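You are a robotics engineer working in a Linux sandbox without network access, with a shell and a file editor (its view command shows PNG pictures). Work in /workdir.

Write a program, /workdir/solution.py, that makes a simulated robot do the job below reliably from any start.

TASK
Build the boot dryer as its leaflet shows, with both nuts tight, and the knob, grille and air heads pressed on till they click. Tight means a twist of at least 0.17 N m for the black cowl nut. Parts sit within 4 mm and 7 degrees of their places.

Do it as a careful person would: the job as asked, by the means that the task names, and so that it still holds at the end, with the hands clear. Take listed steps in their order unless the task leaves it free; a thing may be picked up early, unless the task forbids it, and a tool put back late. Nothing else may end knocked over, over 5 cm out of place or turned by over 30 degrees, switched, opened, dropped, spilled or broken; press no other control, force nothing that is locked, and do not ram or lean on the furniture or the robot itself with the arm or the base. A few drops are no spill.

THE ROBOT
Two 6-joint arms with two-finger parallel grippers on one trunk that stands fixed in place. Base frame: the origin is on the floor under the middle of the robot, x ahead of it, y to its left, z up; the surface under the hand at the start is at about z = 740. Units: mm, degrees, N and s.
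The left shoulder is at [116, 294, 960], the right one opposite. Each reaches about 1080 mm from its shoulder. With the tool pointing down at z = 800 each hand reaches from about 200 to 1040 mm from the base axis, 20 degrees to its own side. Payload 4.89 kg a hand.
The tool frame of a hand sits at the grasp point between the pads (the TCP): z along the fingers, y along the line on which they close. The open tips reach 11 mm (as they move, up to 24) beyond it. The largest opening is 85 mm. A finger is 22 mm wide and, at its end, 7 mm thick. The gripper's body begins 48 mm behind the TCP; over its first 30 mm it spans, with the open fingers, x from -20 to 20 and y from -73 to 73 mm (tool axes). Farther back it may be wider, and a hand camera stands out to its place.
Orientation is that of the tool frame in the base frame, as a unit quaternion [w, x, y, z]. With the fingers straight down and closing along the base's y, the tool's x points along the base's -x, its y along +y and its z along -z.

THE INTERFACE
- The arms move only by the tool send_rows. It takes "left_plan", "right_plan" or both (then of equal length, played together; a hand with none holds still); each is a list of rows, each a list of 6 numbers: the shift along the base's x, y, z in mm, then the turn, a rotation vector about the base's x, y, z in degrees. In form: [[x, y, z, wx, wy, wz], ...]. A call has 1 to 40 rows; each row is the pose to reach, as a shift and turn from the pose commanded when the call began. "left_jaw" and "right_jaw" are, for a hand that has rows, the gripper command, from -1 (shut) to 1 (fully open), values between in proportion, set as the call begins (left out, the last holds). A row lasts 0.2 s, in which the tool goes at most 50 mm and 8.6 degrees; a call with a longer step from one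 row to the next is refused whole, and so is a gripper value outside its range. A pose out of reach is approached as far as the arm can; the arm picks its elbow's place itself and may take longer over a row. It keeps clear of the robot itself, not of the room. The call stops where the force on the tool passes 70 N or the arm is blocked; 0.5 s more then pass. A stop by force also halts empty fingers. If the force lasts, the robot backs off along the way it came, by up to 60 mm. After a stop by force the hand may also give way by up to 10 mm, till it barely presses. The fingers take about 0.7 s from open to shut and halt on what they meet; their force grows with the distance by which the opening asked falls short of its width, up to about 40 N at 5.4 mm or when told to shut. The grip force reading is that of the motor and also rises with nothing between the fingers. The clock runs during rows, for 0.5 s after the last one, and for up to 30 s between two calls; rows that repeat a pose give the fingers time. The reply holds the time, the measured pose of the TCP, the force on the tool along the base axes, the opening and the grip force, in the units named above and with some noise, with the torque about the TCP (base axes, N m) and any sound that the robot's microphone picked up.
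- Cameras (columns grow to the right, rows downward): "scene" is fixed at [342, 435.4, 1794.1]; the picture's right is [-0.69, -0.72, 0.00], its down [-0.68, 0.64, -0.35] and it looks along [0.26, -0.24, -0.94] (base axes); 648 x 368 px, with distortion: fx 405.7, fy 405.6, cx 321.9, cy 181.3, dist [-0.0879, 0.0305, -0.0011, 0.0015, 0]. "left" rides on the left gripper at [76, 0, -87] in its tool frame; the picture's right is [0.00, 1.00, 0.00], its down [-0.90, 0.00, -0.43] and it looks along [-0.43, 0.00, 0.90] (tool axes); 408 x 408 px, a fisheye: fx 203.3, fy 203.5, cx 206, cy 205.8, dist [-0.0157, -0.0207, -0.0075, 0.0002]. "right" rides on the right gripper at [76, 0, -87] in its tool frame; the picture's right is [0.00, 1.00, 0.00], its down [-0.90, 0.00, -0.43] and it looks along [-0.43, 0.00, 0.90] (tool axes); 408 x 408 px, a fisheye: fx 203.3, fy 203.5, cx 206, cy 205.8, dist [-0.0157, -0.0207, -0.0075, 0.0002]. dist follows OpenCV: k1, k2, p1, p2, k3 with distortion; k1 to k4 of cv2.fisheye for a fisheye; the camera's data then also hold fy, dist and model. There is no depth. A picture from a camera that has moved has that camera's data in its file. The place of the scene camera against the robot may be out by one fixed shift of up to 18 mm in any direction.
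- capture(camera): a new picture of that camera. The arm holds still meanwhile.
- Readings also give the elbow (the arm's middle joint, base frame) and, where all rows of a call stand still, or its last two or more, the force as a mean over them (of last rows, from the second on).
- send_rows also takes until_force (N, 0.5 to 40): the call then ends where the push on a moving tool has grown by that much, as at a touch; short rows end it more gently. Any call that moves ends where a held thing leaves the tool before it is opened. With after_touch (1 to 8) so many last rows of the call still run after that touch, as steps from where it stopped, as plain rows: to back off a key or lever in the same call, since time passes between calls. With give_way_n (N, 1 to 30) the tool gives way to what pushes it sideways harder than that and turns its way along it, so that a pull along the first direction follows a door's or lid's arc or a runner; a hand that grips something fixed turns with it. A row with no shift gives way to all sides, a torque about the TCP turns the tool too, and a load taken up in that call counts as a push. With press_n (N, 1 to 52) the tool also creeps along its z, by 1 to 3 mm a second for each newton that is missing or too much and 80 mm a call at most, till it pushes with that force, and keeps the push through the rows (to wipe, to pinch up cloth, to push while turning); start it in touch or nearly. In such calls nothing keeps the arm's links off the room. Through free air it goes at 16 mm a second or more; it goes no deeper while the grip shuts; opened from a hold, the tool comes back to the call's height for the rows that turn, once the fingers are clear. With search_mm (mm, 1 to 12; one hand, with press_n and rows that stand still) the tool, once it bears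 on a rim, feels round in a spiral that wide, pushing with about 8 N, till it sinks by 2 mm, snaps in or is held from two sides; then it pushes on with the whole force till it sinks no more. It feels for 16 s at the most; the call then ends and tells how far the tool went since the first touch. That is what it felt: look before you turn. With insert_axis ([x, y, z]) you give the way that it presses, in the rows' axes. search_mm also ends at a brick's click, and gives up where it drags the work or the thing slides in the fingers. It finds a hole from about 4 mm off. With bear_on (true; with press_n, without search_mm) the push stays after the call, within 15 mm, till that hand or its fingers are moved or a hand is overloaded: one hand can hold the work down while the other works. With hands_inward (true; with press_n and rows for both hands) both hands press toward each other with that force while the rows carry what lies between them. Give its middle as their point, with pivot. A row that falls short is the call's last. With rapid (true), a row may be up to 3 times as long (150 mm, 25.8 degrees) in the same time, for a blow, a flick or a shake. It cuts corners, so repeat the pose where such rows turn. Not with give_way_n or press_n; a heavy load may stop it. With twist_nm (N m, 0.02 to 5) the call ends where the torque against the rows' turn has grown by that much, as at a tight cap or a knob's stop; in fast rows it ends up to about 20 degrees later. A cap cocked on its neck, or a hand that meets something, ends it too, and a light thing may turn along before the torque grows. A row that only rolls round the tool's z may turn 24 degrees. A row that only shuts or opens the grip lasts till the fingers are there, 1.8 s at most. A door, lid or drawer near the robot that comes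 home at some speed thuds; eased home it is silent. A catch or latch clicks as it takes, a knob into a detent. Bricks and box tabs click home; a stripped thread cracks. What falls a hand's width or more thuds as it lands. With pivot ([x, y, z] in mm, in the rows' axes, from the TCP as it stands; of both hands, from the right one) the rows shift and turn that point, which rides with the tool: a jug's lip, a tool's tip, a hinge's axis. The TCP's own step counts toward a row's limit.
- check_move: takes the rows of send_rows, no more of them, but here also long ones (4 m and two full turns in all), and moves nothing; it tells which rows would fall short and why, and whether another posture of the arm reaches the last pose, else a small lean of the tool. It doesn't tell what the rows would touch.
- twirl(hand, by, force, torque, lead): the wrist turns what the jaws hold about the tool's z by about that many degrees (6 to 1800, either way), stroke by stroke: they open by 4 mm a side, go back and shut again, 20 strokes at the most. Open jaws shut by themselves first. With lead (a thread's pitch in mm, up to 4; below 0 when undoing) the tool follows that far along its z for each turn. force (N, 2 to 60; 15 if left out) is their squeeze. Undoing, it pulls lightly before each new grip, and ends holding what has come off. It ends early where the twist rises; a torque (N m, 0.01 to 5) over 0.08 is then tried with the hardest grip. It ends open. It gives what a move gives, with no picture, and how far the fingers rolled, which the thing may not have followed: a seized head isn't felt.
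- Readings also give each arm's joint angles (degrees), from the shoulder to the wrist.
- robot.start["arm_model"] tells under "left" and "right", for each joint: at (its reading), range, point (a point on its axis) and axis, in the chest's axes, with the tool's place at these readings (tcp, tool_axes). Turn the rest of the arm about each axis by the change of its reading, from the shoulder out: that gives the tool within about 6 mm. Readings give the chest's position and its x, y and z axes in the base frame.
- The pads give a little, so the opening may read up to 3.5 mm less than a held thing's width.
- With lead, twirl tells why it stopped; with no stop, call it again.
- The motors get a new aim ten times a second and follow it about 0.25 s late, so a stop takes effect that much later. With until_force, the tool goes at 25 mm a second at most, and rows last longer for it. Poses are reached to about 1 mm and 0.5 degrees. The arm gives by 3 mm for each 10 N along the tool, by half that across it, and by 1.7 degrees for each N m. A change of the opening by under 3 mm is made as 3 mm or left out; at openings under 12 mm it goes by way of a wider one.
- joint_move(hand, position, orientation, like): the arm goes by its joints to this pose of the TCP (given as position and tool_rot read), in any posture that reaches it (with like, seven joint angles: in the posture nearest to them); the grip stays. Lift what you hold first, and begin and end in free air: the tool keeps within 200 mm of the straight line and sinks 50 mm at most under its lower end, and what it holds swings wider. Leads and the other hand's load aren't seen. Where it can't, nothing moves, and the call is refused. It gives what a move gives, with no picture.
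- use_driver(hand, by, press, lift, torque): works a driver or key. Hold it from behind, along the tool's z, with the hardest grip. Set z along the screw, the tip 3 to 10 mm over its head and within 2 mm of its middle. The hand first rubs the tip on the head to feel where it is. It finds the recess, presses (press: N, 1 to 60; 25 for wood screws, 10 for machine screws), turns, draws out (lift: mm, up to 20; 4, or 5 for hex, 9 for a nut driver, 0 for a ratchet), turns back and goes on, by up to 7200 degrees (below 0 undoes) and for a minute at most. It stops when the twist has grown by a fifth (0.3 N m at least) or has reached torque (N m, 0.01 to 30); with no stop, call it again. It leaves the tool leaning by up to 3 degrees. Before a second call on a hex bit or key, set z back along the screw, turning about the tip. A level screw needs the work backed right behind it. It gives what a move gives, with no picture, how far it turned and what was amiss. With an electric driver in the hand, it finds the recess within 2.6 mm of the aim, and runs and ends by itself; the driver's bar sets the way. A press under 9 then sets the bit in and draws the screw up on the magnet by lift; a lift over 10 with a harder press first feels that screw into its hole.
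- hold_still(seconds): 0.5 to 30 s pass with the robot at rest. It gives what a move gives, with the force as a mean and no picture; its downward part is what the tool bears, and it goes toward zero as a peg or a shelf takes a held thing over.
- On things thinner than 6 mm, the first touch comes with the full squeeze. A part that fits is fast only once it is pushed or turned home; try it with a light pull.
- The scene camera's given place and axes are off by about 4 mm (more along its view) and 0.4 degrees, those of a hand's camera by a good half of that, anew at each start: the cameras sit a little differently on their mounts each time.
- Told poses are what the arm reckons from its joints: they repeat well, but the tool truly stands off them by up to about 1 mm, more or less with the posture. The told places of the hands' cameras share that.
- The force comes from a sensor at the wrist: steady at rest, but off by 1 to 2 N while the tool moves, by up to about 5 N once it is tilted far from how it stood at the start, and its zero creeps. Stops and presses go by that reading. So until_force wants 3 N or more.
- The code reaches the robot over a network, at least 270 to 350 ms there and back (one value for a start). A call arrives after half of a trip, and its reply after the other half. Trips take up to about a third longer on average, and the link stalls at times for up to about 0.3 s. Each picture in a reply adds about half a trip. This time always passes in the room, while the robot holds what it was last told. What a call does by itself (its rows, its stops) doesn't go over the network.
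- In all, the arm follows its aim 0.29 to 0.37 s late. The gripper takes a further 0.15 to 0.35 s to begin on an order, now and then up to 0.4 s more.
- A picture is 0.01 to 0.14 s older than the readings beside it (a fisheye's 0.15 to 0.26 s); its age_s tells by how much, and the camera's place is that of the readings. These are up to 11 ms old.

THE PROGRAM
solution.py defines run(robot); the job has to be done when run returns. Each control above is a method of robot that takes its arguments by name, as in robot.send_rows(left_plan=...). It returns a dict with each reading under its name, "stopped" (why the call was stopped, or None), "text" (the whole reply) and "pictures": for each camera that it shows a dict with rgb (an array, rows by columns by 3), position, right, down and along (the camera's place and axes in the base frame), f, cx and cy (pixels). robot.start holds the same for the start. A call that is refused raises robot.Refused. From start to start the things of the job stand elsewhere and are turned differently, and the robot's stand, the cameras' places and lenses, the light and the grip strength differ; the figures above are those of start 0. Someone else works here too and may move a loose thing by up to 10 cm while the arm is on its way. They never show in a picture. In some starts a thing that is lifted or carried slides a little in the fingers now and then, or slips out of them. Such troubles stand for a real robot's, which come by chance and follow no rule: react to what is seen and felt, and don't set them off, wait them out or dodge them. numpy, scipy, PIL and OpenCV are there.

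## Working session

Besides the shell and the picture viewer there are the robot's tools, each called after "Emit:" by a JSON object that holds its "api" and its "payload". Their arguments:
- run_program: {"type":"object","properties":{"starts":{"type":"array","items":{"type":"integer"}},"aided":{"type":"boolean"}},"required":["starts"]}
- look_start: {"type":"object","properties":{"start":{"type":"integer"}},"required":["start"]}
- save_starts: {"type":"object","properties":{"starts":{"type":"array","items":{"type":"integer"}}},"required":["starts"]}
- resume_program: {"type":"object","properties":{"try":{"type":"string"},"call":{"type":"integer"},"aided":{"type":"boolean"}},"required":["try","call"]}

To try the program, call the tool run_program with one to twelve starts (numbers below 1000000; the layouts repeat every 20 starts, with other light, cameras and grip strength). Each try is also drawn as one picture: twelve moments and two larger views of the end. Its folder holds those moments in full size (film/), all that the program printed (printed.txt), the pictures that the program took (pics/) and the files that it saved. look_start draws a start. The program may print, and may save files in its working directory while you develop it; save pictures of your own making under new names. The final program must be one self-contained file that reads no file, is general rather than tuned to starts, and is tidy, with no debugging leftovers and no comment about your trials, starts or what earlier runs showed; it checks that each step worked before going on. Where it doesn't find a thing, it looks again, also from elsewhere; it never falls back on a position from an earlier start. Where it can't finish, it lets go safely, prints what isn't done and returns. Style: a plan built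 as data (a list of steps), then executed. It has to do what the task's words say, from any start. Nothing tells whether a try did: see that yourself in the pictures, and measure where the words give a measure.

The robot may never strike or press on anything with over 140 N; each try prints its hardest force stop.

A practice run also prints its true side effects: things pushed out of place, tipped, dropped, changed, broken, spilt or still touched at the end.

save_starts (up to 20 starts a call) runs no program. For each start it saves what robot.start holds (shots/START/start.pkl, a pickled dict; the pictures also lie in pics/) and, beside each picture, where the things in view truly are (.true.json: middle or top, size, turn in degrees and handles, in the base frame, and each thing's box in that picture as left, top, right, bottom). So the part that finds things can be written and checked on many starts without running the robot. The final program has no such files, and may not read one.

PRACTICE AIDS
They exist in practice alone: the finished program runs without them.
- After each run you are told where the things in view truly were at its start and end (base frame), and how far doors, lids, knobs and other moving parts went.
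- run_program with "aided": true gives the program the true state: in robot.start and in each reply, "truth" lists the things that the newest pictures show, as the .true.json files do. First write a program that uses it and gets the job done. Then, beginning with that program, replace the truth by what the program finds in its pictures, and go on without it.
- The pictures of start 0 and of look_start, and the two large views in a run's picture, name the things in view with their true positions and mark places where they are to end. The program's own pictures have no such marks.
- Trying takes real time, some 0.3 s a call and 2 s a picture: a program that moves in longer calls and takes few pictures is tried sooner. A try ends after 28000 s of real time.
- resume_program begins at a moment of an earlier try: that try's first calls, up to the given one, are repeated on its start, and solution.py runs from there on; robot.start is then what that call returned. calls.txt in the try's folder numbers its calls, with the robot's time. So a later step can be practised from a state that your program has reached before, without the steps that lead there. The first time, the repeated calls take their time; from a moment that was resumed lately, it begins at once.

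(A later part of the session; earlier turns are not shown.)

```bash
cd /workdir && cat src/50_things.py
```

```text
# ------------------------------------------------------------------ the dryer

DECK = 55.0
SOCKETS = [(44.8, y) for y in (-110.8, -36.9, 36.9, 110.8)]
SHAFT, SPINDLE = (-39.8, -111.8), (-39.9, 35.2)
STUDS = [(-39.9, -29.8), (-39.9, 100.2)]
HERE = Frame(np.zeros(3))

BASE_LINES = [
    Line(np.concatenate([ring(3, 52.5, p) for p in grid((-76.6, 76.6), (-141.5, 141.5), 0)]), SHADE,
         unless=tuple(post(HERE, 22, DECK, 84, p) for p in SOCKETS)),
    Line(ring(8.9, 57.7, SHAFT), LIGHT), Line(ring(5.9, 57.7, SPINDLE), LIGHT),
    *(Line(ring(16, 82.3, p), SHADE, weight=0.4) for p in SOCKETS)]


def block(x, y, bottom, top):
    return np.r_[grid((-x, x), (-y, y), bottom), grid((-x, x), (-y, y), top)]


def face(radius, z, tone, facing=0.3, **more):
    """A circle that is seen from the top of a part."""
    return Line(ring(radius, z), tone, faces=upward, facing=facing, **more)


def underside(radius, tone, **more):
    """A circle that is seen from the foot of a part."""
    return Line(ring(radius, 0), tone, faces=downward, facing=0.3, **more)


@dataclass(eq=False)
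class Kind:
    """A kind of part. Its frame stands in the middle of its foot; tips is where the finger tips go.

    Standing, it shows a patch of its look from above; band is the height of an orange band round it.
    """
    name: str
    count: int
    radius: float
    height: float
    tips: float
    look: str
    patch: float
    lines: list
    arms: float = 0.0
    band: float = 0.0
    reversible: bool = False
    lines_on_base: list = None
    lines_in_hand: list = None

    @property
    def opening(self):
        return 2 * self.radius + 12

    @property
    def sign(self):
        """The look that tells the part however it lies."""
        return "orange" if self.band else self.look

    @property
    def mark(self):
        """The point on the axis round which that sign shows."""
        return UP * (self.band or self.height / 2)

    @property
    def slopes(self):
        """The slopes of its axis at which to let go of it on the table; aslant on an arm, it tips onto its foot."""
        return (0, 30, 60, 90, 180) if self.arms else (0, 90, 180)

    @property
    def tries(self):
        """Shifts and turns from which to start a fit, round the place where the part's look shows."""
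        if self.arms:
            return [(0, 0, yaw) for yaw in range(0, 180, 12)]
        return grid(range(-12, 13, 6), range(-12, 13, 6), 0) if self.look == "slotted" else [(0, 0, 0)]

    def marked_at(self, point, axes):
        return Part(self, Frame(point - axes @ self.mark, axes))

    def attitudes(self, slopes):
        """The axes of the part for all its headings at these slopes; on its side, a part rolls onto one of its arms."""
        for slope in slopes:
            if slope % 180 == 0:
                yaws, rolls = range(0, 180, 12) if self.arms else (0,), (0,)
            else:
                yaws, rolls = range(0, 360, 12 if self.band or self.arms else 30), (-13, 13) if self.arms else (0,)
            yield from (spin(yaw) @ rot([slope, 0, 0]) @ spin(roll) for yaw in yaws for roll in rolls)


def tube(name, height):
    band = [Line(ring(15, height - z), ORANGE, "border", faces=sideways, weight=0.6) for z in (17, 25.4)]
    return Kind(name, 2, 15, height, height - 28, "black", 11,
                [face(11.9, height, SHADE, look="black"), underside(11.9, SHADE), *band,
                 Line(lathe((14.9, 0), (14.9, height - 2), (13.3, height)), LIGHT, "border", weight=0.4)],
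                band=height - 21.2)


KNOB = Kind("heat knob", 1, 14, 18, 5, "red", 13,
            [Line(lathe((13, 0), (14.1, 1.5), (14.1, 16.5), (13.4, 18)), RED, look="red"), underside(3.7, SHADE)])
WHEEL = Kind("fan wheel", 1, 19, 14, 3, "slotted", 17,
             [face(3.3, 14, SHADE), face(7.2, 14, LIGHT), Line(ring(18.7, 0), LIGHT, "border", faces=sideways),
              underside(3, SHADE), underside(18.7, LIGHT, form="border")])
COWL = Kind("fan cowl", 1, 29, 34, 13, "blue", 28,
            [Line(lathe((24.7, 0), (28.9, 21), (28.9, 24.8), (24.9, 34)), BLUE, look="blue",
                  unless=(Solid(HERE, (-79, -12, 0), (79, 12, 7)),)),
             Line(block(77.7, 10.7, 0, 6.5), BLUE, look="blue", unless=(post(HERE, 30, 0, 34),)),
             face(21.1, 34, SHADE, weight=0.3)], arms=78)
NUT_OUTLINE = Line(lathe((7.3, 0), (12.3, 5.2), (12.3, 14)), LIGHT, "border", look="black")
NUT = Kind("cowl nut", 2, 12.5, 14, 3, "black", 11,
           [face(3.2, 14, SHADE, look="black"), underside(3.2, SHADE, look="black"), NUT_OUTLINE],
           lines_on_base=[Line(ring(10.8, 14), LIGHT, faces=sideways, weight=3), NUT_OUTLINE],
           lines_in_hand=[face(3.2, 14, LIGHT, form="border"), NUT_OUTLINE])
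FILTER = Kind("dust filter", 1, 20.5, 16, 8, "green", 19,
              [Line(lathe((20.2, 0), (20.2, 16)), GREEN, look="green")], reversible=True)
GRILLE = Kind("fan grille", 1, 29, 18, 5, "slotted", 24,
              [*(face(r, 18, SHADE, 0.5, form="stripe", weight=w) for r, w in ((7.7, 0.4), (13.6, 0.7), (20.1, 1.5))),
               underside(25.3, SHADE, weight=2), Line(lathe((28.7, 0), (28.7, 18)), LIGHT, "border", weight=0.4)])
CARTRIDGE = Kind("cedar cartridge", 4, 10, 42, 32, "orange", 9,
                 [Line(lathe((9.6, 0), (10, 1.5), (10, 40.5), (9.3, 42)), ORANGE, look="orange")], reversible=True)
SHORT_TUBE, LONG_TUBE = tube("short air tube", 90), tube("long air tube", 140)
HEAD = Kind("air head", 4, 19.5, 44, 8, "orange", 17,
            [Line(lathe((19.1, 0), (19.4, 4), (19.4, 29), (17.6, 36.5), (12.6, 42), (5.2, 43.8)), ORANGE, look="orange"),
             underside(16.3, SHADE, weight=0.5)])
KINDS = [LONG_TUBE, SHORT_TUBE, HEAD, CARTRIDGE, COWL, FILTER, KNOB, WHEEL, GRILLE, NUT]

SHEET = Frame(np.zeros(3), rot([0, -58, 0]))
LEAFLET_DARK = SHEET.out(np.r_[grid((28, 50), np.linspace(-180, -72, 6), 0), grid((40,), (10, 25, 40), 0)])
LEAFLET_LIGHT = SHEET.out(np.r_[grid((10,), np.linspace(-180, -72, 4), 0), grid((28, 50, 75), (-197, -50, -25, 80), 0)])
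LEAFLET_LINES = [Line(SHEET.out(grid((19, 87), (-188, -64), 0)), SHADE)]


@dataclass(eq=False)
class Part:
    """A part, where it is, the step that put it on, whether it clicked then, and the way it was last dragged."""
    kind: Kind
    frame: Frame
    step: "Step" = None
    clicked: bool = False
    dragged: tuple = (0, 0, 0)

    @property
    def middle(self):
        return self.frame.out([0, 0, self.kind.height / 2])

    @property
    def mark(self):
        return self.frame.out(self.kind.mark)

    @property
    def axis(self):
        return self.frame.axes[:, 2]

    @property
    def lying(self):
        return 45 < self.frame.tilt < 135

    def reversed(self):
        return Part(self.kind, self.frame @ Frame(UP * self.kind.height, rot([180, 0, 0])))

    def width(self, across):
        """The opening at which fingers that close along this line meet the part."""
        return self.kind.height if abs(self.axis @ across) > 0.7 else 2 * self.kind.radius

    def hindmost(self, way):
        """How far back the part reaches against a direction."""
        kind, (x, y, z) = self.kind, np.abs(way @ self.frame.axes)
        body = self.middle @ way - z * kind.height / 2 - math.hypot(x, y) * kind.radius
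        return min(body, self.frame.origin @ way - x * kind.arms)

    def solids(self):
        kind = self.kind
        bar = [Solid(self.frame, (-kind.arms, -11, 0), (kind.arms, 11, 6.5))] if kind.arms else []
        return [post(self.frame, kind.radius, 0, kind.height), *bar]

    def balls(self):
        kind = self.kind
        points = lathe(*((kind.radius, z) for z in np.linspace(0, kind.height, 4)))[::4]
        if kind.arms:
            points = np.r_[points, grid(np.linspace(-kind.arms, kind.arms, 11), (-11, 11), 0)]
        return placed(self.frame, np.c_[points, np.zeros(len(points))])


def resting(part, place, slope):
    """The part turned as little as brings its axis to this slope, and laid with its middle over a place."""
    axes = place.axes.T @ part.frame.axes
    lean = lean_to(axes[:, 2])
    axes = rot(slope * unit(lean) - lean) @ axes
    frame = Frame(-axes[:, 2] * part.kind.height / 2, axes)
    frame.origin[2] -= Part(part.kind, frame).hindmost(UP)
    return Part(part.kind, place @ frame)


@dataclass(eq=False)
class Step:
    """A part and its place on the base: the height of its foot when home, and how it is fastened.

    The part meets its place at the depth above that height, and a light push leaves it short of it.
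    """
    kind: Kind
    at: tuple
    height: float
    depth: float
    short: float = 0.0
    fasten: str = ""

    @property
    def lean(self):
        """How far the hand may lean while it puts the part on."""
        return 30 if self.kind.height > 30 else 22.5 if self.kind is NUT else 15
```

```bash
cd /workdir && cat src/60_bench.py
```

```text
# ------------------------------------------------------------------ what is known of the table

CELL = 4.0
FLOORS = (TABLE, TABLE + DECK)


def disc(radius):
    n = int(radius + 1)
    weights = np.clip(radius + 0.5 - np.hypot(*np.mgrid[-n:n + 1, -n:n + 1]), 0, 1)
    return weights / weights.sum()


def blobs(layer, radius, count):
    """The cells round which a layer is high within this radius and low beyond it, the clearest first."""
    inner, outer = (cv2.filter2D(layer, -1, disc(r), borderType=cv2.BORDER_REPLICATE) for r in (radius, radius + 4))
    share = (radius / (radius + 4)) ** 2
    score = inner - 0.7 * (outer - share * inner) / (1 - share)
    cells = np.argwhere((score == ndimage.maximum_filter(score, 5)) & (score > 0.2))
    return cells[np.argsort(-score[tuple(cells.T)])][:count]


def nearest(views, point, blinds, count=5):
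    """The closest views that show this point."""
    point = point[None]
    showing = [v for v in views if v.shows(point, v.project(point), blinds)[0]]
    return sorted(showing, key=lambda v: math.dist(v.eye, point[0]))[:count]


def evidence(part, views, blinds):
    """How much speaks for a part, less what speaks against it, and its match; each view may be a little off."""
    lines = part.kind.lines
    scores, shown = np.array([match([v], lines, fit([v], lines, part.frame, (1, 1, 1, 0, 0, 0), (3, 1.5), blinds), blinds)
                              for v in views]).T
    return (scores - 0.5) @ shown, scores @ shown / shown.sum()


def find_base(views, around, span):
    dark = np.r_[border(70, 135, DECK, 6), grid((-20, 20), np.linspace(-100, 100, 6), DECK)]
    xs, ys = (c + np.arange(-span, span, CELL) for c in around[:2])
    frame, contrast = find_pattern(views, dark, border(92, 157, DECK, 8), xs, ys, range(-45, 46, 3))
    return frame if contrast > 0.4 else None


class Bench:
    """The table with its edges and walls, the things that stay where they are, and the kit's parts."""

    def __init__(self, base):
        self.base = base
        self.xs = self.ys = self.front = None
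        self.walls, self.leaflet, self.clutter, self.parts, self.held = [], [], [], [], []
        self.first_views, self.first_blinds, self.barred, self.misses = [], [], [], []

    def base_solids(self):
        return [Solid(self.base, (-80, -145, 0), (80, 145, DECK)),
                *(post(self.base, 20.5, DECK, 83, p) for p in SOCKETS),
                *(post(self.base, 2.8, DECK, 77, p) for p in (SHAFT, SPINDLE, *STUDS))]

    def blinds(self, *but):
        return self.base_solids() + self.leaflet + [s for p in self.parts if p not in but for s in p.solids()]

    def solids(self, *but):
        return self.blinds(*but) + self.clutter

    def loose(self, kind=None):
        return [p for p in self.parts if not p.step and kind in (None, p.kind)]

    def missing(self, kind):
        return kind.count - sum(p.kind is kind for p in self.parts + self.held)

    def lacking(self):
        return [kind for kind in KINDS for _ in range(self.missing(kind))]

    def seat(self, step):
        return self.base @ standing(*step.at, step.height, 90)

    def fitted(self, step):
        return next((p for p in self.parts if p.step is step), None)

    def fitted_near(self, step, distance):
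        place = self.seat(step).origin[:2]
        return [p for p in self.parts if p.step and math.dist(p.frame.origin[:2], place) < distance]

    def follow_base(self, view, blinds):
        """Fits the base anew, with all that sits on it."""
        def score(frame):
            return match([view], BASE_LINES[:1], frame, blinds)[0]

        base = fit([view], BASE_LINES, self.base, (1, 1, 0, 0, 0, 0.3), (3, 2, 1.5), blinds)
        if score(base) < 0.8:
            other = find_base([view], self.base.origin, 130) or self.base
            other = fit([view], BASE_LINES[:1], other, (20, 20, 0, 0, 0, 5), (10, 6, 4))
            other = fit([view], BASE_LINES, other, (20, 20, 0, 0, 0, 5))
            if score(other) > score(base) + 0.1:
                base = other
        if score(base) < 0.55:
            raise Trouble("the base is not seen where it was")
        for part in self.parts:
            if part.step:
                part.frame = base @ self.base.inverse() @ part.frame
        self.base = base

    def measure_base(self, views, learner):
        """Places the base exactly, and with it the learner's camera on its mount."""
        base = find_base(views, self.base.origin, 60) or self.base
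        base = fit(views, BASE_LINES[:1], base, (20, 20, 0, 0, 0, 5), (10, 6, 4))
        self.base = fit(views, BASE_LINES, base, (20, 20, 1, 0, 0, 5), (4, 3, 2, 1.5, 1.5), learner=learner)
        if match(views, BASE_LINES[:1], self.base)[0] < 0.5:
            raise Trouble("the base is not seen clearly")

    def measure_room(self, views):
        """Finds the leaflet, the table's front edge and the walls at its back and left."""
        x, y = self.base.origin[:2]
        frame, contrast = find_pattern(views, LEAFLET_DARK.round(), LEAFLET_LIGHT.round(), x + np.arange(90, 400, CELL),
                                       y + np.arange(-300, 300, CELL), range(-30, 31, 2))
        if contrast < 0.55:
            raise Trouble("the leaflet is not seen clearly")
        frame = fit(views, LEAFLET_LINES, frame, (20, 20, 0, 0, 0, 5), blinds=self.base_solids())
        self.leaflet = [Solid(frame @ SHEET, (-3, -214, -170), (325, 214, 2))]
        xs, ys = x + np.arange(-500, 560, CELL), y + np.arange(-540, 640, CELL)
        light = mosaic(views, "light", xs, ys, TABLE, blinds=self.blinds())
        light = np.ma.masked_less(light, 0.05)
        along = np.ma.median(light[:, ys < y + 380], 1).filled(1)
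        across = np.ma.median(light[np.abs(xs - x) < 240], 0).filled(1)
        front = xs[np.argmax(np.gradient(along) * (xs < x - 100))]
        back = xs[np.argmax((ndimage.grey_closing(along, 15) - along) * (np.abs(xs - frame.origin[0] - 260) < 70))] - 10
        left = ys[np.argmax((ndimage.grey_closing(across, 9) - across) * (ys > y + 200))]
        self.xs, self.ys, self.front = xs[(xs > front - 24) & (xs < back)], ys[ys < left], front
        self.walls = [Solid(HERE, (back, -2000, 0), (3000, 2000, 3000)), Solid(HERE, (-1000, left, 0), (3000, 3000, 3000)),
                      Solid(HERE, (x + 100, -2000, 0), (3000, ys[0], TABLE + 290))]

    def measure_clutter(self, views):
        """Marks whatever else lies on the table as low obstacles, and keeps the views to tell changes by."""
        blinds = self.blinds()
        self.first_views, self.first_blinds = views, blinds
        marked = mosaic(views, "marked", self.xs, self.ys, TABLE + 12, blinds=blinds) > 0.6
        points = np.stack(np.meshgrid(self.xs, self.ys, [TABLE + 12], indexing="ij"), -1)[:, :, 0]
        for solid in blinds + self.walls:
            marked &= solid.distance(points) > 22
        marked[self.xs < self.front + 8] = False
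        labels, _ = ndimage.label(ndimage.binary_opening(marked, np.ones((3, 3))))
        self.clutter = [Solid(HERE, (self.xs[i.start] - 6, self.ys[j.start] - 6, TABLE),
                              (self.xs[i.stop - 1] + 6, self.ys[j.stop - 1] + 6, TABLE + 32))
                        for i, j in ndimage.find_objects(labels)]

    def measure(self, part, views, reaches=(3, 2, 1.5)):
        """Fits a part as it rests: its new frame, how well that matches, and how much of it is shown."""
        kind, blinds = part.kind, self.blinds(part)
        views = nearest(views, part.middle, ())
        slack = (8, 8, 0, 0, 0, 8 * bool(kind.arms or abs(part.axis[2]) < 0.99))
        frame = fit(views, kind.lines, part.frame, slack, reaches, blinds, Frame(part.middle))
        return (frame, *match(views, kind.lines, frame, blinds))

    def overlaps(self, part):
        points = placed(part.frame, np.array(beads((0, 0, 3), (0, 0, part.kind.height - 3), 0, 4)))
        return clearance(points, self.blinds()) < min(3, part.kind.radius / 2)

    def find(self, kind, views):
        """Looks for the missing parts of a kind, standing on the table."""
        blinds = self.blinds()
        layer = mosaic(views, kind.look, self.xs, self.ys, TABLE + kind.height - 3 * (kind in (HEAD, WHEEL)), blinds=blinds)
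        doubtful = []
        for i, j in blobs(layer, kind.patch / CELL, self.missing(kind) + 8):
            frames = [standing(self.xs[i] + dx, self.ys[j] + dy, TABLE, yaw) for dx, dy, yaw in kind.tries]
            close = nearest(views, frames[0].out([0, 0, kind.height + 2]), blinds)
            frames = heapq.nlargest(3, frames, key=lambda f: match(close[:2], kind.lines, f, blinds, 2.5)[0])
            frame, score, shown = max((self.measure(Part(kind, f), close) for f in frames), key=lambda m: m[1])
            part = Part(kind, frame)
            if score > 0.8 and shown > 0.15 and not self.overlaps(part):
                self.parts.append(part)
            elif score > 0.55 and shown > 0.15:
                doubtful.append((score, part))
            if not self.missing(kind):
                return
        for _, part in sorted(doubtful, key=lambda d: -d[0]):
            if self.missing(kind) and not self.overlaps(part):
                self.parts.append(part)

    def glimpses(self, kind, view, floor):
        """Rays to the largest patches of a kind's sign over a floor that are new, and no known thing."""
        xs, ys = (np.arange(a[0], a[-1], 2) for a in (self.xs, self.ys))
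        if floor > TABLE:
            xs, ys = (c + np.arange(-span, span, 2) for c, span in zip(self.base.origin, (100, 165)))
        layer = mosaic([view], kind.sign, xs, ys, floor + 1, -1, self.blinds())
        first = [v for v in self.first_views if math.dist(v.eye, view.eye) < 15]
        old = mosaic(first, kind.sign, xs, ys, floor + 1, 0, self.first_blinds)
        labels, _ = ndimage.label((layer - ndimage.maximum_filter(old, 5) > 0.5) & (ndimage.minimum_filter(layer, 5) > -0.5))
        areas = 4 * np.bincount(labels.ravel())
        most = 10 * kind.radius * max(kind.height, 2 * kind.radius)
        for n in [n for n in np.argsort(-areas) if n and 30 < areas[n] < most][:8]:
            i, j = np.nonzero(labels == n)
            yield unit(np.array([xs[i].mean(), ys[j].mean(), floor + 1]) - view.eye)

    def likeliest(self, guesses, views, slack):
        """Fits the most promising guesses at how a part lies, and returns the one for which most speaks."""
        blinds = self.blinds()

        def fitted(p):
            return Part(p.kind, fit(views, p.kind.lines, p.frame, slack, (8, 5, 3, 2, 1.5), blinds, Frame(p.mark)))

        guesses = heapq.nlargest(10, guesses, key=lambda p: match(views, p.kind.lines, p.frame, blinds, 4)[0])
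        best = max(map(fitted, guesses), key=lambda p: evidence(p, views, blinds))
        return max((best, fitted(best.reversed())), key=lambda p: evidence(p, views, blinds))

    def suspects(self, kind, view):
        """What may be a missing part, however it rests on the table or the base, the likeliest first."""
        found = []
        for floor in FLOORS:
            rests = [resting(kind.marked_at(UP, axes), standing(0, 0, floor), slope)
                     for slope in (0, 90, 180) for axes in kind.attitudes([slope])]
            for ray in self.glimpses(kind, view, floor):
                guesses = [kind.marked_at(view.eye + ray * (p.mark - view.eye)[2] / ray[2], p.frame.axes) for p in rests]
                part = self.likeliest(guesses, [view], (8, 8, 0, 0, 0, 10))
                found.append((match([view], kind.lines, part.frame, self.blinds())[0], part))
        return [part for score, part in sorted(found, key=lambda f: -f[0])
                if score > 0.45 and all(s.distance(part.mark) > 0 for s in self.solids())]

    def identify(self, suspect, views):
        """Adds the missing part that close views show at a suspect's place, if they show one."""
        gram, sums = 0.01 * np.eye(3), 0.01 * suspect.mark
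        for view in views:
            rays = [ray for floor in FLOORS for ray in self.glimpses(suspect.kind, view, floor)]
            ray = max(rays, key=lambda r: r @ (suspect.mark - view.eye), default=UP)
            if np.linalg.norm(np.cross(ray, suspect.mark - view.eye)) < 40:
                across = np.eye(3) - np.outer(ray, ray)
                gram, sums = gram + across, sums + across @ view.eye
        parts, blinds = [], self.blinds()
        for kind in (k for k in KINDS if k.sign == suspect.kind.sign and self.missing(k)):
            guesses = [kind.marked_at(spot, axes) for spot in (suspect.mark, np.linalg.solve(gram, sums))
                       for axes in (suspect.frame.axes, *kind.attitudes(range(0, 181, 30)))]
            parts.append(self.likeliest(guesses, views, (8, 8, 8, 15, 15, 15)))
        (_, score), part = max(((evidence(p, views, blinds), p) for p in parts), key=lambda e: e[0])
        for floor in FLOORS:
            rest = resting(part, standing(*part.middle[:2], floor), 90 * round(part.frame.tilt / 90))
            rest.frame = self.measure(rest, views)[0]
            if math.dist(rest.middle, part.middle) < 6 and evidence(rest, views, blinds)[1] > score - 0.08:
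                part = rest
        if score > 0.62 and not self.overlaps(part):
            self.parts.append(part.reversed() if part.kind.reversible and part.frame.tilt > 90 else part)

    def follow(self, view):
        """Follows the loose parts that a view shows, and forgets those that are gone.

        A part that was missed from here before, and then found at that very place, is kept.
        """
        for part in self.loose():
            frame, score, shown = self.measure(part, [view])
            if shown > 0.3 and score < 0.6:
                frame, score, shown = self.measure(part, [view], (8, 5, 3, 2, 1.5))
            sight = np.r_[view.eye, part.middle]
            if shown > 0.3 and score > 0.5:
                part.frame = frame
            elif (shown > 0.3 and score < 0.35 and nearest([view], part.middle, self.blinds(part))
                  and all(math.dist(sight, miss) > 12 for miss in self.misses)):
                self.parts.remove(part)
                self.misses.append(sight)

    def room(self, arm, poses, gap, margin, but=(), hold=None):
        """By how much the arm, with what it holds, clears the walls and, beyond a margin, all things in these poses."""
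        if any(math.dist(hub_of(poses[0]), hub_of(p)) < 50 for p in self.barred):
            return -1e3
        hand = hand_balls(round(gap))
        if hold:
            hand = np.r_[hand, hold.balls()]
        balls, angles = [], None
        for p in poses:
            angles = arm.solve(p, angles)
            if angles is None:
                return -1e3
            balls += [placed(tool_frame(p), hand), arm.link_balls(angles) + (0, 0, 0, 6)]
        balls = np.concatenate(balls)
        if (balls[:, 2] - balls[:, 3]).min() < TABLE + 1:
            return -1e3
        return min(clearance(balls, self.solids(*but)) - margin, clearance(balls, self.walls))
```

```bash
cd /workdir && cat src/70_planner.py src/90_plan.py
```

```text
# ------------------------------------------------------------------ choosing grasps, places and ways

AMPLE = 7.0
YAWS = np.arange(-255, 256, 15)
TILTS = np.arange(-60, 61, 7.5)
ROLLS = (-10, 10, -20, 20, -27, 27)
HANDY, STEEPEST = 45, 62
PLAY, DRAG = 12.0, 30.0


def ranked(options, room):
    """Yields those of the (cost, pose) options that have room: the cheapest and roomiest first."""
    queue = sorted((cost, n, False, p) for n, (cost, p) in enumerate(options))
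    while queue:
        cost, n, checked, p = heapq.heappop(queue)
        if checked:
            yield p
        elif (spare := room(p)) > 0:
            heapq.heappush(queue, (cost + max(0, AMPLE - spare), n, True, p))


def exists(poses):
    return next(poses, None) is not None


def slant(part, p):
    """How far the hand in this pose would lean if the part in it were upright."""
    return angle_between(part.axis, -attitude(p)[:, 2])


def opening(part, p):
    return min(85, part.width(attitude(p)[:, 1]) + PLAY)


def grasp_pose(part, along, yaw, tilt, roll=0, aside=0):
    """The pose in which the pads meet the part's axis, with the finger tips short of any side it may rest on."""
    tool = attitude(pose((0, 0, 0), yaw, tilt)) @ rot([roll, 0, 0])
    width = part.width(tool[:, 1])
    reach = tip_reach(width)
    position = part.frame.out([0, 0, along]) + tool @ (aside, 0, 8 - reach)
    behind = unit(-tool[:, 2] * (1, 1, 0))
    for way in (UP, behind) if tilt and part.frame.tilt > 45 else (UP,):
        margin = max(2.5, along - 8) if way @ part.axis > 0.7 and not roll else 2.5
        x, y, z = way @ tool
        tips = position @ way - 11 * abs(x) - (width + PLAY + 14) / 2 * abs(y) + reach * z
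        position = position + way * max(0, part.hindmost(way) + margin - tips)
    return pose_of(position, tool, yaw)


def grips(part, lean):
    """Ways to take hold of a part: a cost, and the arguments of grasp_pose. A wide lean allows odd ones too."""
    kind, odd = part.kind, lean > HANDY
    usual = kind.tips + 8
    if part.lying:
        holds = [(0, usual, 0, 0)]
        if odd:
            holds += [(3, along, 0, 0) for along in np.arange(min(8, kind.height / 2), kind.height - 4, 11)]
            holds += [(8 + abs(aside), kind.height / 2, 90, aside) for aside in (0, -5, 5) if kind.height < 70]
        for cost, along, across, aside in holds:
            for yaw in heading_of(part.axis) + across + np.arange(-360, 361, 180):
                yield from ((cost + 0.05 * abs(tilt), along, yaw, tilt, 0, aside) for tilt in TILTS)
    else:
        along = usual if part.axis[2] > 0 else kind.height - usual
        oddities = [(0, -5), (0, 5)] + [(roll, 0) for roll in ROLLS if kind.height > 30]
        for yaw in YAWS + part.frame.yaw * bool(kind.arms):
            askew = abs(wrap(yaw - part.frame.yaw, 180)) * bool(kind.arms)
            for tilt in TILTS:
                for roll, aside in [(0, 0), *oddities] if odd and abs(tilt) < 20 else [(0, 0)]:
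                    yield 1.5 * abs(roll) + abs(aside) + 0.05 * askew, along, yaw, tilt, roll, aside


def grasps(bench, arm, part, lean, but=()):
    """The poses in which to take a part, such that the hand leans no more than this when it is upright."""
    options = []
    for cost, *grip in grips(part, lean):
        p = grasp_pose(part, *grip)
        if abs(p[3]) < 270 and slant(part, p) <= lean + 1:
            options.append((cost + 0.25 * slant(part, p) + 0.003 * abs(p[3] - arm.pose[3]), p))
    return ranked(options, lambda p: bench.room(arm, [p, raised(p, 90)], opening(part, p), 0.5, (part, *but)) - 2)


def in_the_way(bench, arm, part):
    """The loose parts that keep the hand from taking this one."""
    loose = bench.loose()
    for p in islice(grasps(bench, arm, part, 180, loose), 3):
        for other in loose:
            rest = [q for q in loose if q is not other]
            if other is not part and bench.room(arm, [p, raised(p, 90)], opening(part, p), 0.5, rest) < 2:
                yield other


def way_out(bench, part):
    """The level direction in which a part gets into the open soonest; one that lies goes lengthwise or rolls."""
    solids = bench.solids(part) + bench.walls

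    def room(shift):
        balls = part.balls() + np.r_[shift, 0]
        return min(clearance(balls, solids), balls[:, 0].min() - bench.front)

    def promise(way):
        least = min(1, room(0 * way)) - 2
        rooms = takewhile(lambda r: r > least, (room(far * way) for far in range(15, 200, 15)))
        return max((min(r, 70) - 2 * n for n, r in enumerate(rooms)), default=-1e3) - 50 * (way @ part.dragged < -0.5)

    return max((spin(heading_of(part.axis) + turn)[:, 0] for turn in range(0, 360, 90 if part.lying else 45)), key=promise)


def touches(bench, arm, part, way):
    """The poses in which the tip of the shut fingers rests on a part, free to drag it this way."""
    top = np.r_[part.middle[:2], -part.hindmost(-UP)]
    options = []
    for yaw in heading_of(way) + np.arange(-360, 361, 90):
        for tilt in TILTS if abs(yaw) < 270 else ():
            tool = attitude(pose(top, yaw, tilt))
            lowest = tool @ (-11 * np.sign(round(tool[2, 0], 2)), 0, tip_reach(0))
            options += [(0.2 * abs(tilt) + 0.4 * ahead + 3 * abs(way @ tool[:, 1]), pose(top + ahead * way - lowest, yaw, tilt))
                        for ahead in (-8, -4, 0, 4, 7)]
    return ranked(options, lambda p: bench.room(arm, [p, p + np.r_[DRAG * way, 0, 0, 0], raised(p, 90)], 0, 0.5, (part,)) - 1)


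def clamped(part, tool, gap):
    """A part in the frame of the tool that grips it: midway between the pads and square to them."""
    held = Part(part.kind, tool.inverse() @ part.frame)
    if abs(held.axis[1]) > 0.7:
        pinch, axis = held.middle, held.axis * (0, 1, 0)
    else:
        pinch, axis = held.frame.out(held.frame.into([0, 0, tip_reach(gap) - 8]) * UP), held.axis * (1, 0, 1)
    turn = rot(np.degrees(np.cross(held.axis, unit(axis))))
    return Part(part.kind, Frame(pinch * (1, 0, 1), turn) @ Frame(held.frame.origin - pinch, held.frame.axes))


def holding(load, frame, yaw_near):
    """The hand's pose that brings the part it holds into this frame."""
    tool = frame @ load.frame.inverse()
    return pose_of(tool.origin, tool.axes, yaw_near)


def laying(load, p, place, slope=0):
    """The pose near p in which the hand lays its part on a place, with the part's axis at this slope."""
    frame = resting(Part(load.kind, tool_frame(p) @ load.frame), place, slope).frame
    return holding(load, frame, p[3])


def seating(load, p, seat):
    """The pose near p in which the hand holds its part on a seat; one with arms goes lengthwise."""
    if not load.kind.arms:
        return laying(load, p, seat)
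    yaw = (seat.inverse() @ tool_frame(p) @ load.frame).yaw
    return holding(load, seat @ standing(0, 0, 0, 180 * round(yaw / 180)), p[3])


def roomy(bench, arm, poses, but=()):
    """Those of the poses in which the hand can open and draw back, the best first."""
    return ranked([(0.003 * abs(p[3] - arm.pose[3]), p) for p in poses],
                  lambda p: bench.room(arm, [p, raised(p, 80)], min(85, arm.gap + PLAY), 0.5, but) - 2)


def seatings(bench, arm, step):
    yaws = range(-270, 271, 90) if step.kind.arms else YAWS
    poses = [seating(arm.load, pose((0, 0, 0), yaw), bench.seat(step)) for yaw in yaws]
    return roomy(bench, arm, poses, bench.fitted_near(step, 70))


def free_places(bench, arm, radius, shunned):
    """Places on the table within easy reach, this far from all else and off the shunned parts; the freest first."""
    points = grid(bench.xs[::8], bench.ys[::8], TABLE + 10)
    away, out = (np.linalg.norm(points[:, :2] - c[:2], axis=1) for c in (bench.base.origin, arm.pivots[0]))
    free = np.min([s.distance(points) for s in bench.solids()]
                  + [points[:, 0] - bench.front, bench.ys[-1] - 100 - points[:, 1]], 0)
    free[(away > 400) | (out < 320) | (out > 860)] = 0
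    for part in shunned:
        free[np.linalg.norm(points - part.middle, axis=1) < 250] = 0
    order = np.argsort(0.02 * away - np.minimum(free, 120))[:30]
    return [standing(*points[n, :2]) for n in order if free[n] > radius]


def parkings(bench, arm, shunned):
    """Poses in which to leave the held part on the table: as upright as may be, and handy to take again."""
    load, kind = arm.load, arm.load.kind
    for slope in kind.slopes:
        if abs(180 - load.frame.tilt - slope) < STEEPEST:
            for place in free_places(bench, arm, kind.radius + 10, shunned):
                for p in roomy(bench, arm, [laying(load, pose((0, 0, 0), yaw), place, slope) for yaw in YAWS[::2]]):
                    laid = Part(kind, tool_frame(p) @ load.frame)
                    if (clearance(laid.balls(), bench.solids()) > 8 and laid.hindmost(np.eye(3)[0]) > bench.front
                            and exists(grasps(bench, arm, laid, max(0, slope - HANDY)))):
                        yield p
                        break


def ascent(arm, p, z, hub):
    """The way from a pose up to a height; where the arm cannot go straight up, it draws in toward the hub."""
    top = at_height(p, z)
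    if arm.solve(top) is not None:
        return [top]
    way = []
    for tries in (between(top, p, 15, 1), between(top, np.r_[hub, p[3:]], 30, 1)):
        way += islice((q for q in tries if arm.solve(q) is not None), 1)
    return way or [top]


def routes(bench, arm, goal, gap, lowest):
    """Ways up and across to above a pose, the lowest first."""
    lowest = max(arm.pose[2], lowest)
    for z in np.arange(lowest, max(lowest + 1, TABLE + 480), 20):
        hub = bench.base.out((-40, 0, z - TABLE))
        up, down = ascent(arm, arm.pose, z, hub), ascent(arm, goal, z, hub)[::-1]
        a, b = up[-1], down[0]
        for middle in ([], [np.r_[a[:3], b[3:]]], [np.r_[b[:3], a[3:]]], [np.r_[hub, a[3:]], np.r_[hub, b[3:]]]):
            way = up + middle + down
            if bench.room(arm, way[:1] + path(way[0], way[1:], 25, 12), gap, 17, hold=arm.load) > -2:
                yield way


# ------------------------------------------------------------------ the plan

PLAN = [
    Step(KNOB, SHAFT, 57, depth=13, short=8, fasten="click"),
    Step(WHEEL, SPINDLE, 57, depth=20),
    Step(COWL, SPINDLE, 55, depth=22),
    *(Step(NUT, stud, 61, depth=16, short=6, fasten="screw") for stud in STUDS),
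    Step(FILTER, SPINDLE, 78, depth=11, short=3),
    Step(GRILLE, SPINDLE, 81, depth=8, short=2, fasten="click"),
    *(Step(CARTRIDGE, socket, 55, depth=28) for socket in SOCKETS),
    *(Step(SHORT_TUBE, socket, 61, depth=36) for socket in SOCKETS[:2]),
    *(Step(LONG_TUBE, socket, 61, depth=36) for socket in SOCKETS[2:]),
    *(Step(HEAD, socket, 137, depth=14, short=9, fasten="click") for socket in SOCKETS[:2]),
    *(Step(HEAD, socket, 187, depth=14, short=9, fasten="click") for socket in SOCKETS[2:]),
]


def persist(action, attempts=10):
    """Tries an action till it succeeds; the last trouble is passed on."""
    for attempt in range(attempts):
        try:
            return action(attempt)
        except Trouble as trouble:
            if attempt == attempts - 1:
                raise
            print(f"Trying again: {trouble}.")


def run(robot):
    builder, steps = Builder(robot), list(PLAN)
    try:
        persist(builder.survey)
        while steps:
            persist(partial(builder.attempt, steps[0]))
            steps.pop(0)
    except Trouble as trouble:
        print(f"Stopped: {trouble}.")
    finally:
        builder.finish()
        print("Not done: " + ", ".join(step.kind.name for step in steps) if steps else "The boot dryer is built.")
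```

```bash
cd /workdir && cat src/80_builder.py
```

```text
# ------------------------------------------------------------------ doing the job

PARKED = pose((380, -600, 1080))
HOVER = 50.0
TIGHT = 0.17
LOOKOUTS = [pose((520, y, 1060)) for y in (200, 350, 0)]
OVER_BASE = [(0, -60, 210, -90, 0), (10, 0, 200, 0, 0), (0, 60, 210, 90, 0)]
OVER_TABLE = [(-70, 220, 270, 0, 0), (80, 220, 270, 0, -20), (80, 0, 270, 0, -20), (80, -180, 270, 0, -20),
              (-70, -200, 270, 0, 0), (-70, 0, 270, 0, 0)]


class Builder:
    """Carries out steps with the left arm, while the right one keeps out of the way."""

    def __init__(self, robot):
        self.arm, self.other = Arm(robot, "left"), Arm(robot, "right")
        self.overviews = [View(robot.start["pictures"][a.side], a) for a in (self.arm, self.other)]
        self.bench, self.stations, self.lost = None, [], 0

    # -- looking

    def tour(self, poses):
        """Pictures from those of these poses, all high over the table, that the arm can reach."""
        arm = self.arm
        return [arm.look() for p in poses if arm.solve(p) is not None and arm.reaches(p) and arm.move(p, settle=2)]

    def survey(self, attempt):
        """Finds the base, the room and the parts; each further attempt looks from other places."""
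        self.other.move(PARKED)
        if attempt:
            self.overviews = self.tour(raised(p, 15 * attempt) for p in LOOKOUTS)
        base = find_base(self.overviews, (600, 150), 400)
        if base is None:
            raise Trouble("the base is not in sight")
        self.stations = [pose(base.origin + (x, y, z + 15 * attempt), yaw, tilt) for x, y, z, yaw, tilt in OVER_TABLE + OVER_BASE]
        views = self.tour(self.stations)
        self.bench = bench = Bench(base)
        bench.measure_base(views, self.arm)
        bench.measure_room(views)
        for kind in KINDS:
            bench.find(kind, views)
        self.search()
        bench.measure_clutter(views)

    def look_from(self, poses, gap=85):
        """A picture from the first of these poses that has room and can be reached."""
        arm = self.arm
        arm.go(self.travel((p for p in poses if self.bench.room(arm, [p], gap, 12) > 0), gap), settle=2)
        return arm.look()

    def search(self):
        """Looks over the table from one place after another, till no part is missing."""
        bench = self.bench
        for station in sorted(self.stations, key=lambda p: math.dist(p[:2], self.arm.pose[:2])):
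            if not bench.lacking():
                break
            with suppress(Trouble):
                view = self.look_from(raised(station, z) for z in (0, 50, 100))
                bench.follow(view)
                for kind in dict.fromkeys(bench.lacking()):
                    for suspect in bench.suspects(kind, view)[:2]:
                        if bench.missing(kind):
                            self.examine(suspect, view)
        self.lost = len(bench.lacking())

    def examine(self, suspect, view):
        """Looks closely at what may be a missing part, from three sides."""
        bench, views = self.bench, [view]
        top = np.r_[suspect.middle[:2], suspect.hindmost(UP) + max(suspect.kind.height, 2 * suspect.kind.radius)]
        inward = unit((bench.base.origin - top) * (1, 1, 0))
        bench.parts.append(suspect)
        for side in (-110, 0, 110):
            with suppress(Trouble):
                views.append(self.look_from(pose(top + z * UP + back * inward, side + turn, tilt)
                                            for z, back in ((45, 0), (60, 60), (110, 0), (130, 90), (200, 0))
                                            for tilt in (-25, 0) for turn in (0, 30, -30)))
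        bench.parts.remove(suspect)
        if len(views) > 1:
            bench.identify(suspect, views[1:] if len(views) > 2 else views)

    def refresh(self, view):
        """Follows the loose parts in a view; tells whether the hand could stay where it is."""
        self.bench.follow(view)
        if len(self.bench.lacking()) <= self.lost:
            return True
        self.search()
        return False

    def measure_load(self, view):
        """Finds how the part lies between the fingers, where it may have slid or turned."""
        arm, kind = self.arm, self.arm.load.kind
        lines, known = kind.lines_in_hand or kind.lines, arm.carried().frame
        pads = Frame(view.tool.out([0, 0, tip_reach(arm.gap) - 8]), view.tool.axes)
        aslant = angle_between(unit(view.eye - pads.origin), UP) > 20
        slides = [(-drop * UP @ pads.axes, (0, 0, 0)) for drop in range(0, min(kind.height, 25) if aslant else 1, 4)]
        slides += [((0, 0, 0), (0, turn, 0)) for turn in (-12, -6, 6, 12)]
        slides += [((0, 0, 0), (0, 0, turn)) for turn in (-10, -5, 5, 10) if kind.arms]
        best = 0.45
        for n, (shift, turn) in enumerate(slides):
            frame = pads @ Frame(np.array(shift, float), rot(turn)) @ pads.inverse() @ known
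            frame = fit([view], lines, frame, (1, 0.3, 2, 0.3, 2, 3 * bool(kind.arms)), (5, 3, 2, 1.5), pivot=pads)
            score = match([view], lines, frame)[0] - 0.08 * bool(n)
            if score > best:
                best, arm.load.frame = score, view.tool.inverse() @ frame

    def locate(self, step, view):
        """The place of a step's part, as this very view shows it."""
        bench = self.bench
        held = self.arm.carried().solids() if self.arm.load else []
        before = bench.seat(step)
        bench.follow_base(view, held + [s for p in bench.parts for s in p.solids()])
        seat = bench.seat(step)
        if math.dist(seat.origin, before.origin) > 12:
            raise Trouble("the base has been moved")
        for tube in bench.fitted_near(step, 20):
            if tube.kind in (SHORT_TUBE, LONG_TUBE) and step.kind is HEAD:
                rise = step.height - tube.step.height
                frame = fit([view], tube.kind.lines, seat @ standing(0, 0, -rise), (0.2, 0.2, 0, 1, 1, 0),
                            blinds=held + bench.blinds(*bench.fitted_near(step, 20)))
                return frame @ standing(0, 0, rise)
        return seat

    # -- moving and handling

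    def travel(self, goals, gap=None, above=0.0):
        """Goes over the first of the goals that there is a way to, at least so far above it; returns that goal."""
        arm, bench = self.arm, self.bench
        tops = [-p.hindmost(-UP) for p in bench.loose()] + [TABLE + kind.height for kind in bench.lacking()]
        lowest = 0 if arm.load else 50 + max(tops, default=TABLE)
        for goal in islice(goals, 6):
            for way in islice(routes(bench, arm, goal, max(gap or 0, arm.gap), max(lowest, goal[2] + above)), 2):
                if arm.reaches(*way, goal):
                    if gap and way[0][2] > arm.pose[2] + 5:
                        arm.go(way.pop(0))
                    arm.go(*way, gap=gap, settle=2)
                    return goal
            bench.barred.append(goal)
        raise Trouble("there is no free way")

    def approach(self, part, poses, gap):
        """Brings the hand over a part, and returns the pose to go down to, or None if things are found changed.

        Over a part that lies, and so may roll, open fingers open wider where there is room.
        """
        arm, bench = self.arm, self.bench
        goal = self.travel(poses, gap, 110)
        for last in (False, True):
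            before = Part(part.kind, part.frame)
            if not self.refresh(arm.look()) or part not in bench.parts:
                return None
            tool = part.frame @ before.frame.inverse() @ tool_frame(goal)
            goal = pose_of(tool.origin, tool.axes, goal[3])
            if math.dist(before.middle, part.middle) > 8 or bench.room(arm, [goal], gap, 0, (part,)) < 0:
                return None
            if not last:
                wider = [min(85, gap + more) for more in (PLAY, 2 * PLAY) if gap and part.lying]
                gap = max([gap] + [g for g in wider if bench.room(arm, [goal], g, 2, (part,)) > 0])
                arm.go(at_height(goal, arm.pose[2] - 10), raised(goal, 60), gap=gap, settle=2)
        return goal

    def pick(self, part, lean):
        """Takes a part up, unless things are found changed on the way to it."""
        arm, bench, kind = self.arm, self.bench, part.kind
        first = next(grasps(bench, arm, part, lean))
        gap = opening(part, first)
        grasp = self.approach(part, (p for p in grasps(bench, arm, part, lean) if opening(part, p) == gap), gap)
        if grasp is None:
            return
        bench.parts.remove(part)
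        arm.lower(raised(grasp, 52), grasp, force=5, step=5)
        if arm.pose[2] < grasp[2] + 3:
            arm.grip(0)
        if abs(arm.gap - part.width(attitude(grasp)[:, 1])) > 3.5:
            bench.barred.append(grasp)
            raise Trouble(f"the fingers did not get hold of the {kind.name}")
        arm.load, arm.grasped = clamped(part, tool_frame(arm.pose), arm.gap), arm.gap
        bench.held = [arm.load]

    def nudge(self, part):
        """Drags a part a little way out of a tight place, with the tip of the shut fingers."""
        arm, bench = self.arm, self.bench
        way = way_out(bench, part)
        touch = self.approach(part, touches(bench, arm, part, way), 0)
        if touch is None:
            return
        arm.lower(raised(touch, 52), raised(touch, 8), force=4, step=5)
        arm.lower(raised(touch, -4), force=4, step=1.5)
        if abs(arm.pose[2] - touch[2]) > 5:
            bench.barred.append(touch)
            raise Trouble(f"the finger tips did not get onto the {part.kind.name}")
        arm.move(arm.pose + np.r_[DRAG * way, 0, 0, 0], step=3, press_n=4, insert_axis=[0, 0, -1])
        arm.go(raised(arm.pose, 60))
        rolls = part.lying and abs(way @ part.axis) < 0.5
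        part.frame, part.dragged = Frame(part.frame.origin + DRAG * way / (1 + rolls), part.frame.axes), way

    def hover(self, goals, above):
        """Carries the part to above the first goal that can be reached, and looks at it there."""
        arm = self.arm
        goal = self.travel(goals, above=above)
        if arm.pose[2] > goal[2] + above + 5:
            arm.go(raised(goal, above), settle=2)
        view = arm.look()
        self.measure_load(view)
        return view

    def release(self, part):
        """Opens the hand, and notes where the part now is."""
        arm = self.arm
        arm.grip(arm.gap + PLAY)
        arm.load, self.bench.held = None, []
        self.bench.parts.append(part)

    def put_down(self, shunned=()):
        """Leaves the held part on a free place of the table, away from the shunned parts."""
        arm = self.arm
        self.hover(parkings(self.bench, arm, shunned), 30)
        part = arm.carried()
        place, slope = standing(*part.middle[:2]), min(part.kind.slopes, key=lambda s: abs(s - part.frame.tilt))
        goal = laying(arm.load, arm.pose, place, slope)
        arm.go(raised(goal, 12))
        arm.lower(raised(goal, -5), force=4, step=2)
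        self.release(resting(arm.carried(), place, slope))
        arm.go(raised(arm.pose, 70))

    def take(self, step):
        """Takes up one of the step's parts; where none is handy, does something that makes one handier."""
        arm, bench = self.arm, self.bench
        parts = bench.loose(step.kind)
        if not parts:
            raise Trouble(f"no {step.kind.name} is in sight")
        slants = {p: slant(p, g) for p in parts for g in islice(grasps(bench, arm, p, step.lean), 1)}
        if slants:
            return self.pick(min(slants, key=slants.get), step.lean)
        for part in chain(parts, (p for part in parts for p in in_the_way(bench, arm, part))):
            for lean in (HANDY, 90 + HANDY, 180):
                if exists(grasps(bench, arm, part, lean)):
                    self.pick(part, lean)
                    return self.put_down(() if part in parts else parts[:1]) if arm.load else None
        for part in parts:
            if exists(touches(bench, arm, part, way_out(bench, part))):
                return self.nudge(part)
        bench.parts.remove(parts[0])
        raise Trouble(f"the {step.kind.name} is out of reach")

    def fetch(self, step):
        """Gets the step's part into the hand, held so that it can be put on."""
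        arm = self.arm
        for _ in range(12):
            if not arm.load:
                self.take(step)
            elif (arm.load.kind is step.kind and 180 - arm.load.frame.tilt < step.lean + 5
                  and exists(seatings(self.bench, arm, step))):
                return
            else:
                self.put_down()
        raise Trouble(f"the {step.kind.name} could not be taken")

    # -- assembling

    def insert(self, step):
        """Puts the held part on its place and lets go of it there."""
        arm, bench = self.arm, self.bench
        seat = self.locate(step, self.hover(seatings(bench, arm, step), step.depth + HOVER))
        goal = seating(arm.load, arm.pose, seat)
        on = goal[2] + step.short + max(3, 0.4 * (step.depth - step.short))
        arm.heard = ""
        arm.go(raised(goal, step.depth + 12))
        arm.go(raised(goal, step.depth + 5), step=3)
        arm.lower(raised(goal, step.depth + 3), raised(goal, step.short - 4), force=6, step=2.5)
        if arm.pose[2] > on:
            arm.lower(raised(goal, step.short - 5), force=12, step=1.5)
        if arm.pose[2] > on:
            arm.move(arm.pose, press_n=8, search_mm=4, insert_axis=[0, 0, -1])
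            arm.check_load()
        if arm.pose[2] > on:
            raise Trouble(f"the {step.kind.name} did not go on")
        if step.fasten == "click":
            arm.lower(raised(goal, -8), force=28, step=1.5)
        self.release(Part(step.kind, bench.seat(step), step, "snap" in arm.heard))

    def sighting(self, step, view):
        """How well a view bears out the step's part on its place, and how far above it the part stands."""
        bench, lines = self.bench, step.kind.lines_on_base or step.kind.lines
        seat, blinds = self.locate(step, view), bench.blinds(*bench.fitted_near(step, 20))
        frames = [fit([view], lines, seat @ standing(0, 0, z), (0.1, 0.1, 3, 0, 0, 0), blinds=blinds)
                  for z in {0, step.short}]
        return max((match([view], lines, f, blinds)[0], seat.into(f.origin)[2]) for f in frames)

    def inspect(self, step):
        """Looks whether the part sits on its place, if need be from another side too."""
        arm, bench, kind = self.arm, self.bench, step.kind
        top = bench.seat(step).out([0, 0, kind.height + 65])
        for again in (False, True):
            if again or math.dist(arm.pose[:2], top[:2]) > 30:
                view = self.look_from((pose(top, arm.pose[3] + turn) for turn in (60, -60, 120, -120)), kind.opening)
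            else:
                arm.go(at_height(arm.pose, top[2]), gap=kind.opening, settle=2)
                view = arm.look()
            score, height = self.sighting(step, view)
            if score > 0.4 and height < 4.5 + step.short * bool(step.fasten):
                self.refresh(view)
                return
        if not bench.fitted(step).clicked:
            bench.parts.remove(bench.fitted(step))
            raise Trouble(f"the {kind.name} is not seen on its place")

    def tighten(self, step):
        """Spins the nut down its stud till it withstands more than the twist asked for."""
        arm, bench = self.arm, self.bench
        goal = self.travel(grasps(bench, arm, bench.fitted(step), 0, bench.fitted_near(step, 70)), above=40)
        arm.go(raised(goal, 30), gap=NUT.opening)
        arm.lower(raised(goal, 24), raised(goal, step.short), force=5, step=3)
        for _ in range(6):
            arm.note(arm.ask("twirl", hand=arm.side, by=1800, lead=1.0, torque=0.25))
            if arm.stopped:
                arm.grip(0)
                yaw, held = arm.pose[3], abs(arm.gap - 2 * NUT.radius) < 3.5
                arm.move(*(arm.pose - (0, 0, 0, turn, 0, 0) for turn in range(1, 16)), twist_nm=TIGHT + 0.03)
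                tight = held and "torque grew" in str(arm.stopped) and yaw - arm.pose[3] < 10
                arm.grip(NUT.opening)
                if tight:
                    return
                if not held:
                    break
        raise Trouble("the cowl nut did not get tight")

    def press(self, step):
        """Presses on the top of a part with the shut fingers till it clicks, or is felt to be home."""
        arm = self.arm
        top = pose(self.bench.seat(step).out([0, 0, step.kind.height + tip_reach(0)]), arm.pose[3])
        arm.go(raised(top, 20), gap=0)
        arm.heard = ""
        for force in (36, 40):
            arm.lower(raised(top, step.short + 4), raised(top, -15), force=force, step=1.5)
            arm.go(raised(top, 12))
            if "snap" in arm.heard:
                return
        arm.lower(raised(top, -6), force=4, step=1)
        if abs(arm.pose[2] - top[2]) > 2:
            raise Trouble(f"the {step.kind.name} did not click")

    def install(self, step):
        """Takes a step from wherever it stands to its checked end."""
        if not self.bench.fitted(step):
            self.fetch(step)
            self.insert(step)
        self.inspect(step)
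        if step.fasten == "screw":
            self.tighten(step)
        if step.fasten == "click" and not self.bench.fitted(step).clicked:
            self.press(step)

    def recover(self, step, regrasp):
        """Gets the hand into free air after a trouble, and finds out how things stand."""
        arm, bench = self.arm, self.bench
        if arm.load and not arm.holds:
            if arm.load.kind is step.kind and math.dist(arm.carried().frame.origin[:2], bench.seat(step).origin[:2]) < 6:
                bench.parts.append(Part(step.kind, bench.seat(step), step))
            arm.load, bench.held = None, []
        self.back_off()
        if arm.load and regrasp:
            self.put_down()
            bench.parts.pop()
        if not arm.load:
            self.search()

    def back_off(self):
        """Opens fingers that hold no load, and lifts the hand."""
        arm = self.arm
        if not arm.load and 5 < arm.gap < 70:
            arm.grip(arm.gap + PLAY)
        arm.move(at_height(arm.pose, max(arm.pose[2], min(arm.pose[2] + 60, TABLE + 320))))

    def attempt(self, step, attempt):
        if attempt % 5 == 0:
            self.bench.barred.clear()
        if attempt:
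            self.recover(step, attempt % 2 == 0)
        self.install(step)

    def finish(self):
        """Sets down whatever the hand still holds, and takes the hand clear of the work."""
        arm = self.arm
        with suppress(Trouble):
            if arm.holds:
                self.put_down()
        with suppress(Trouble):
            if arm.holds:
                arm.lower(at_height(arm.pose, TABLE), force=4, step=4)
        arm.load = None
        with suppress(Trouble):
            self.back_off()
            if self.bench and self.bench.walls:
                arm.go(self.travel([arm.home]))
```

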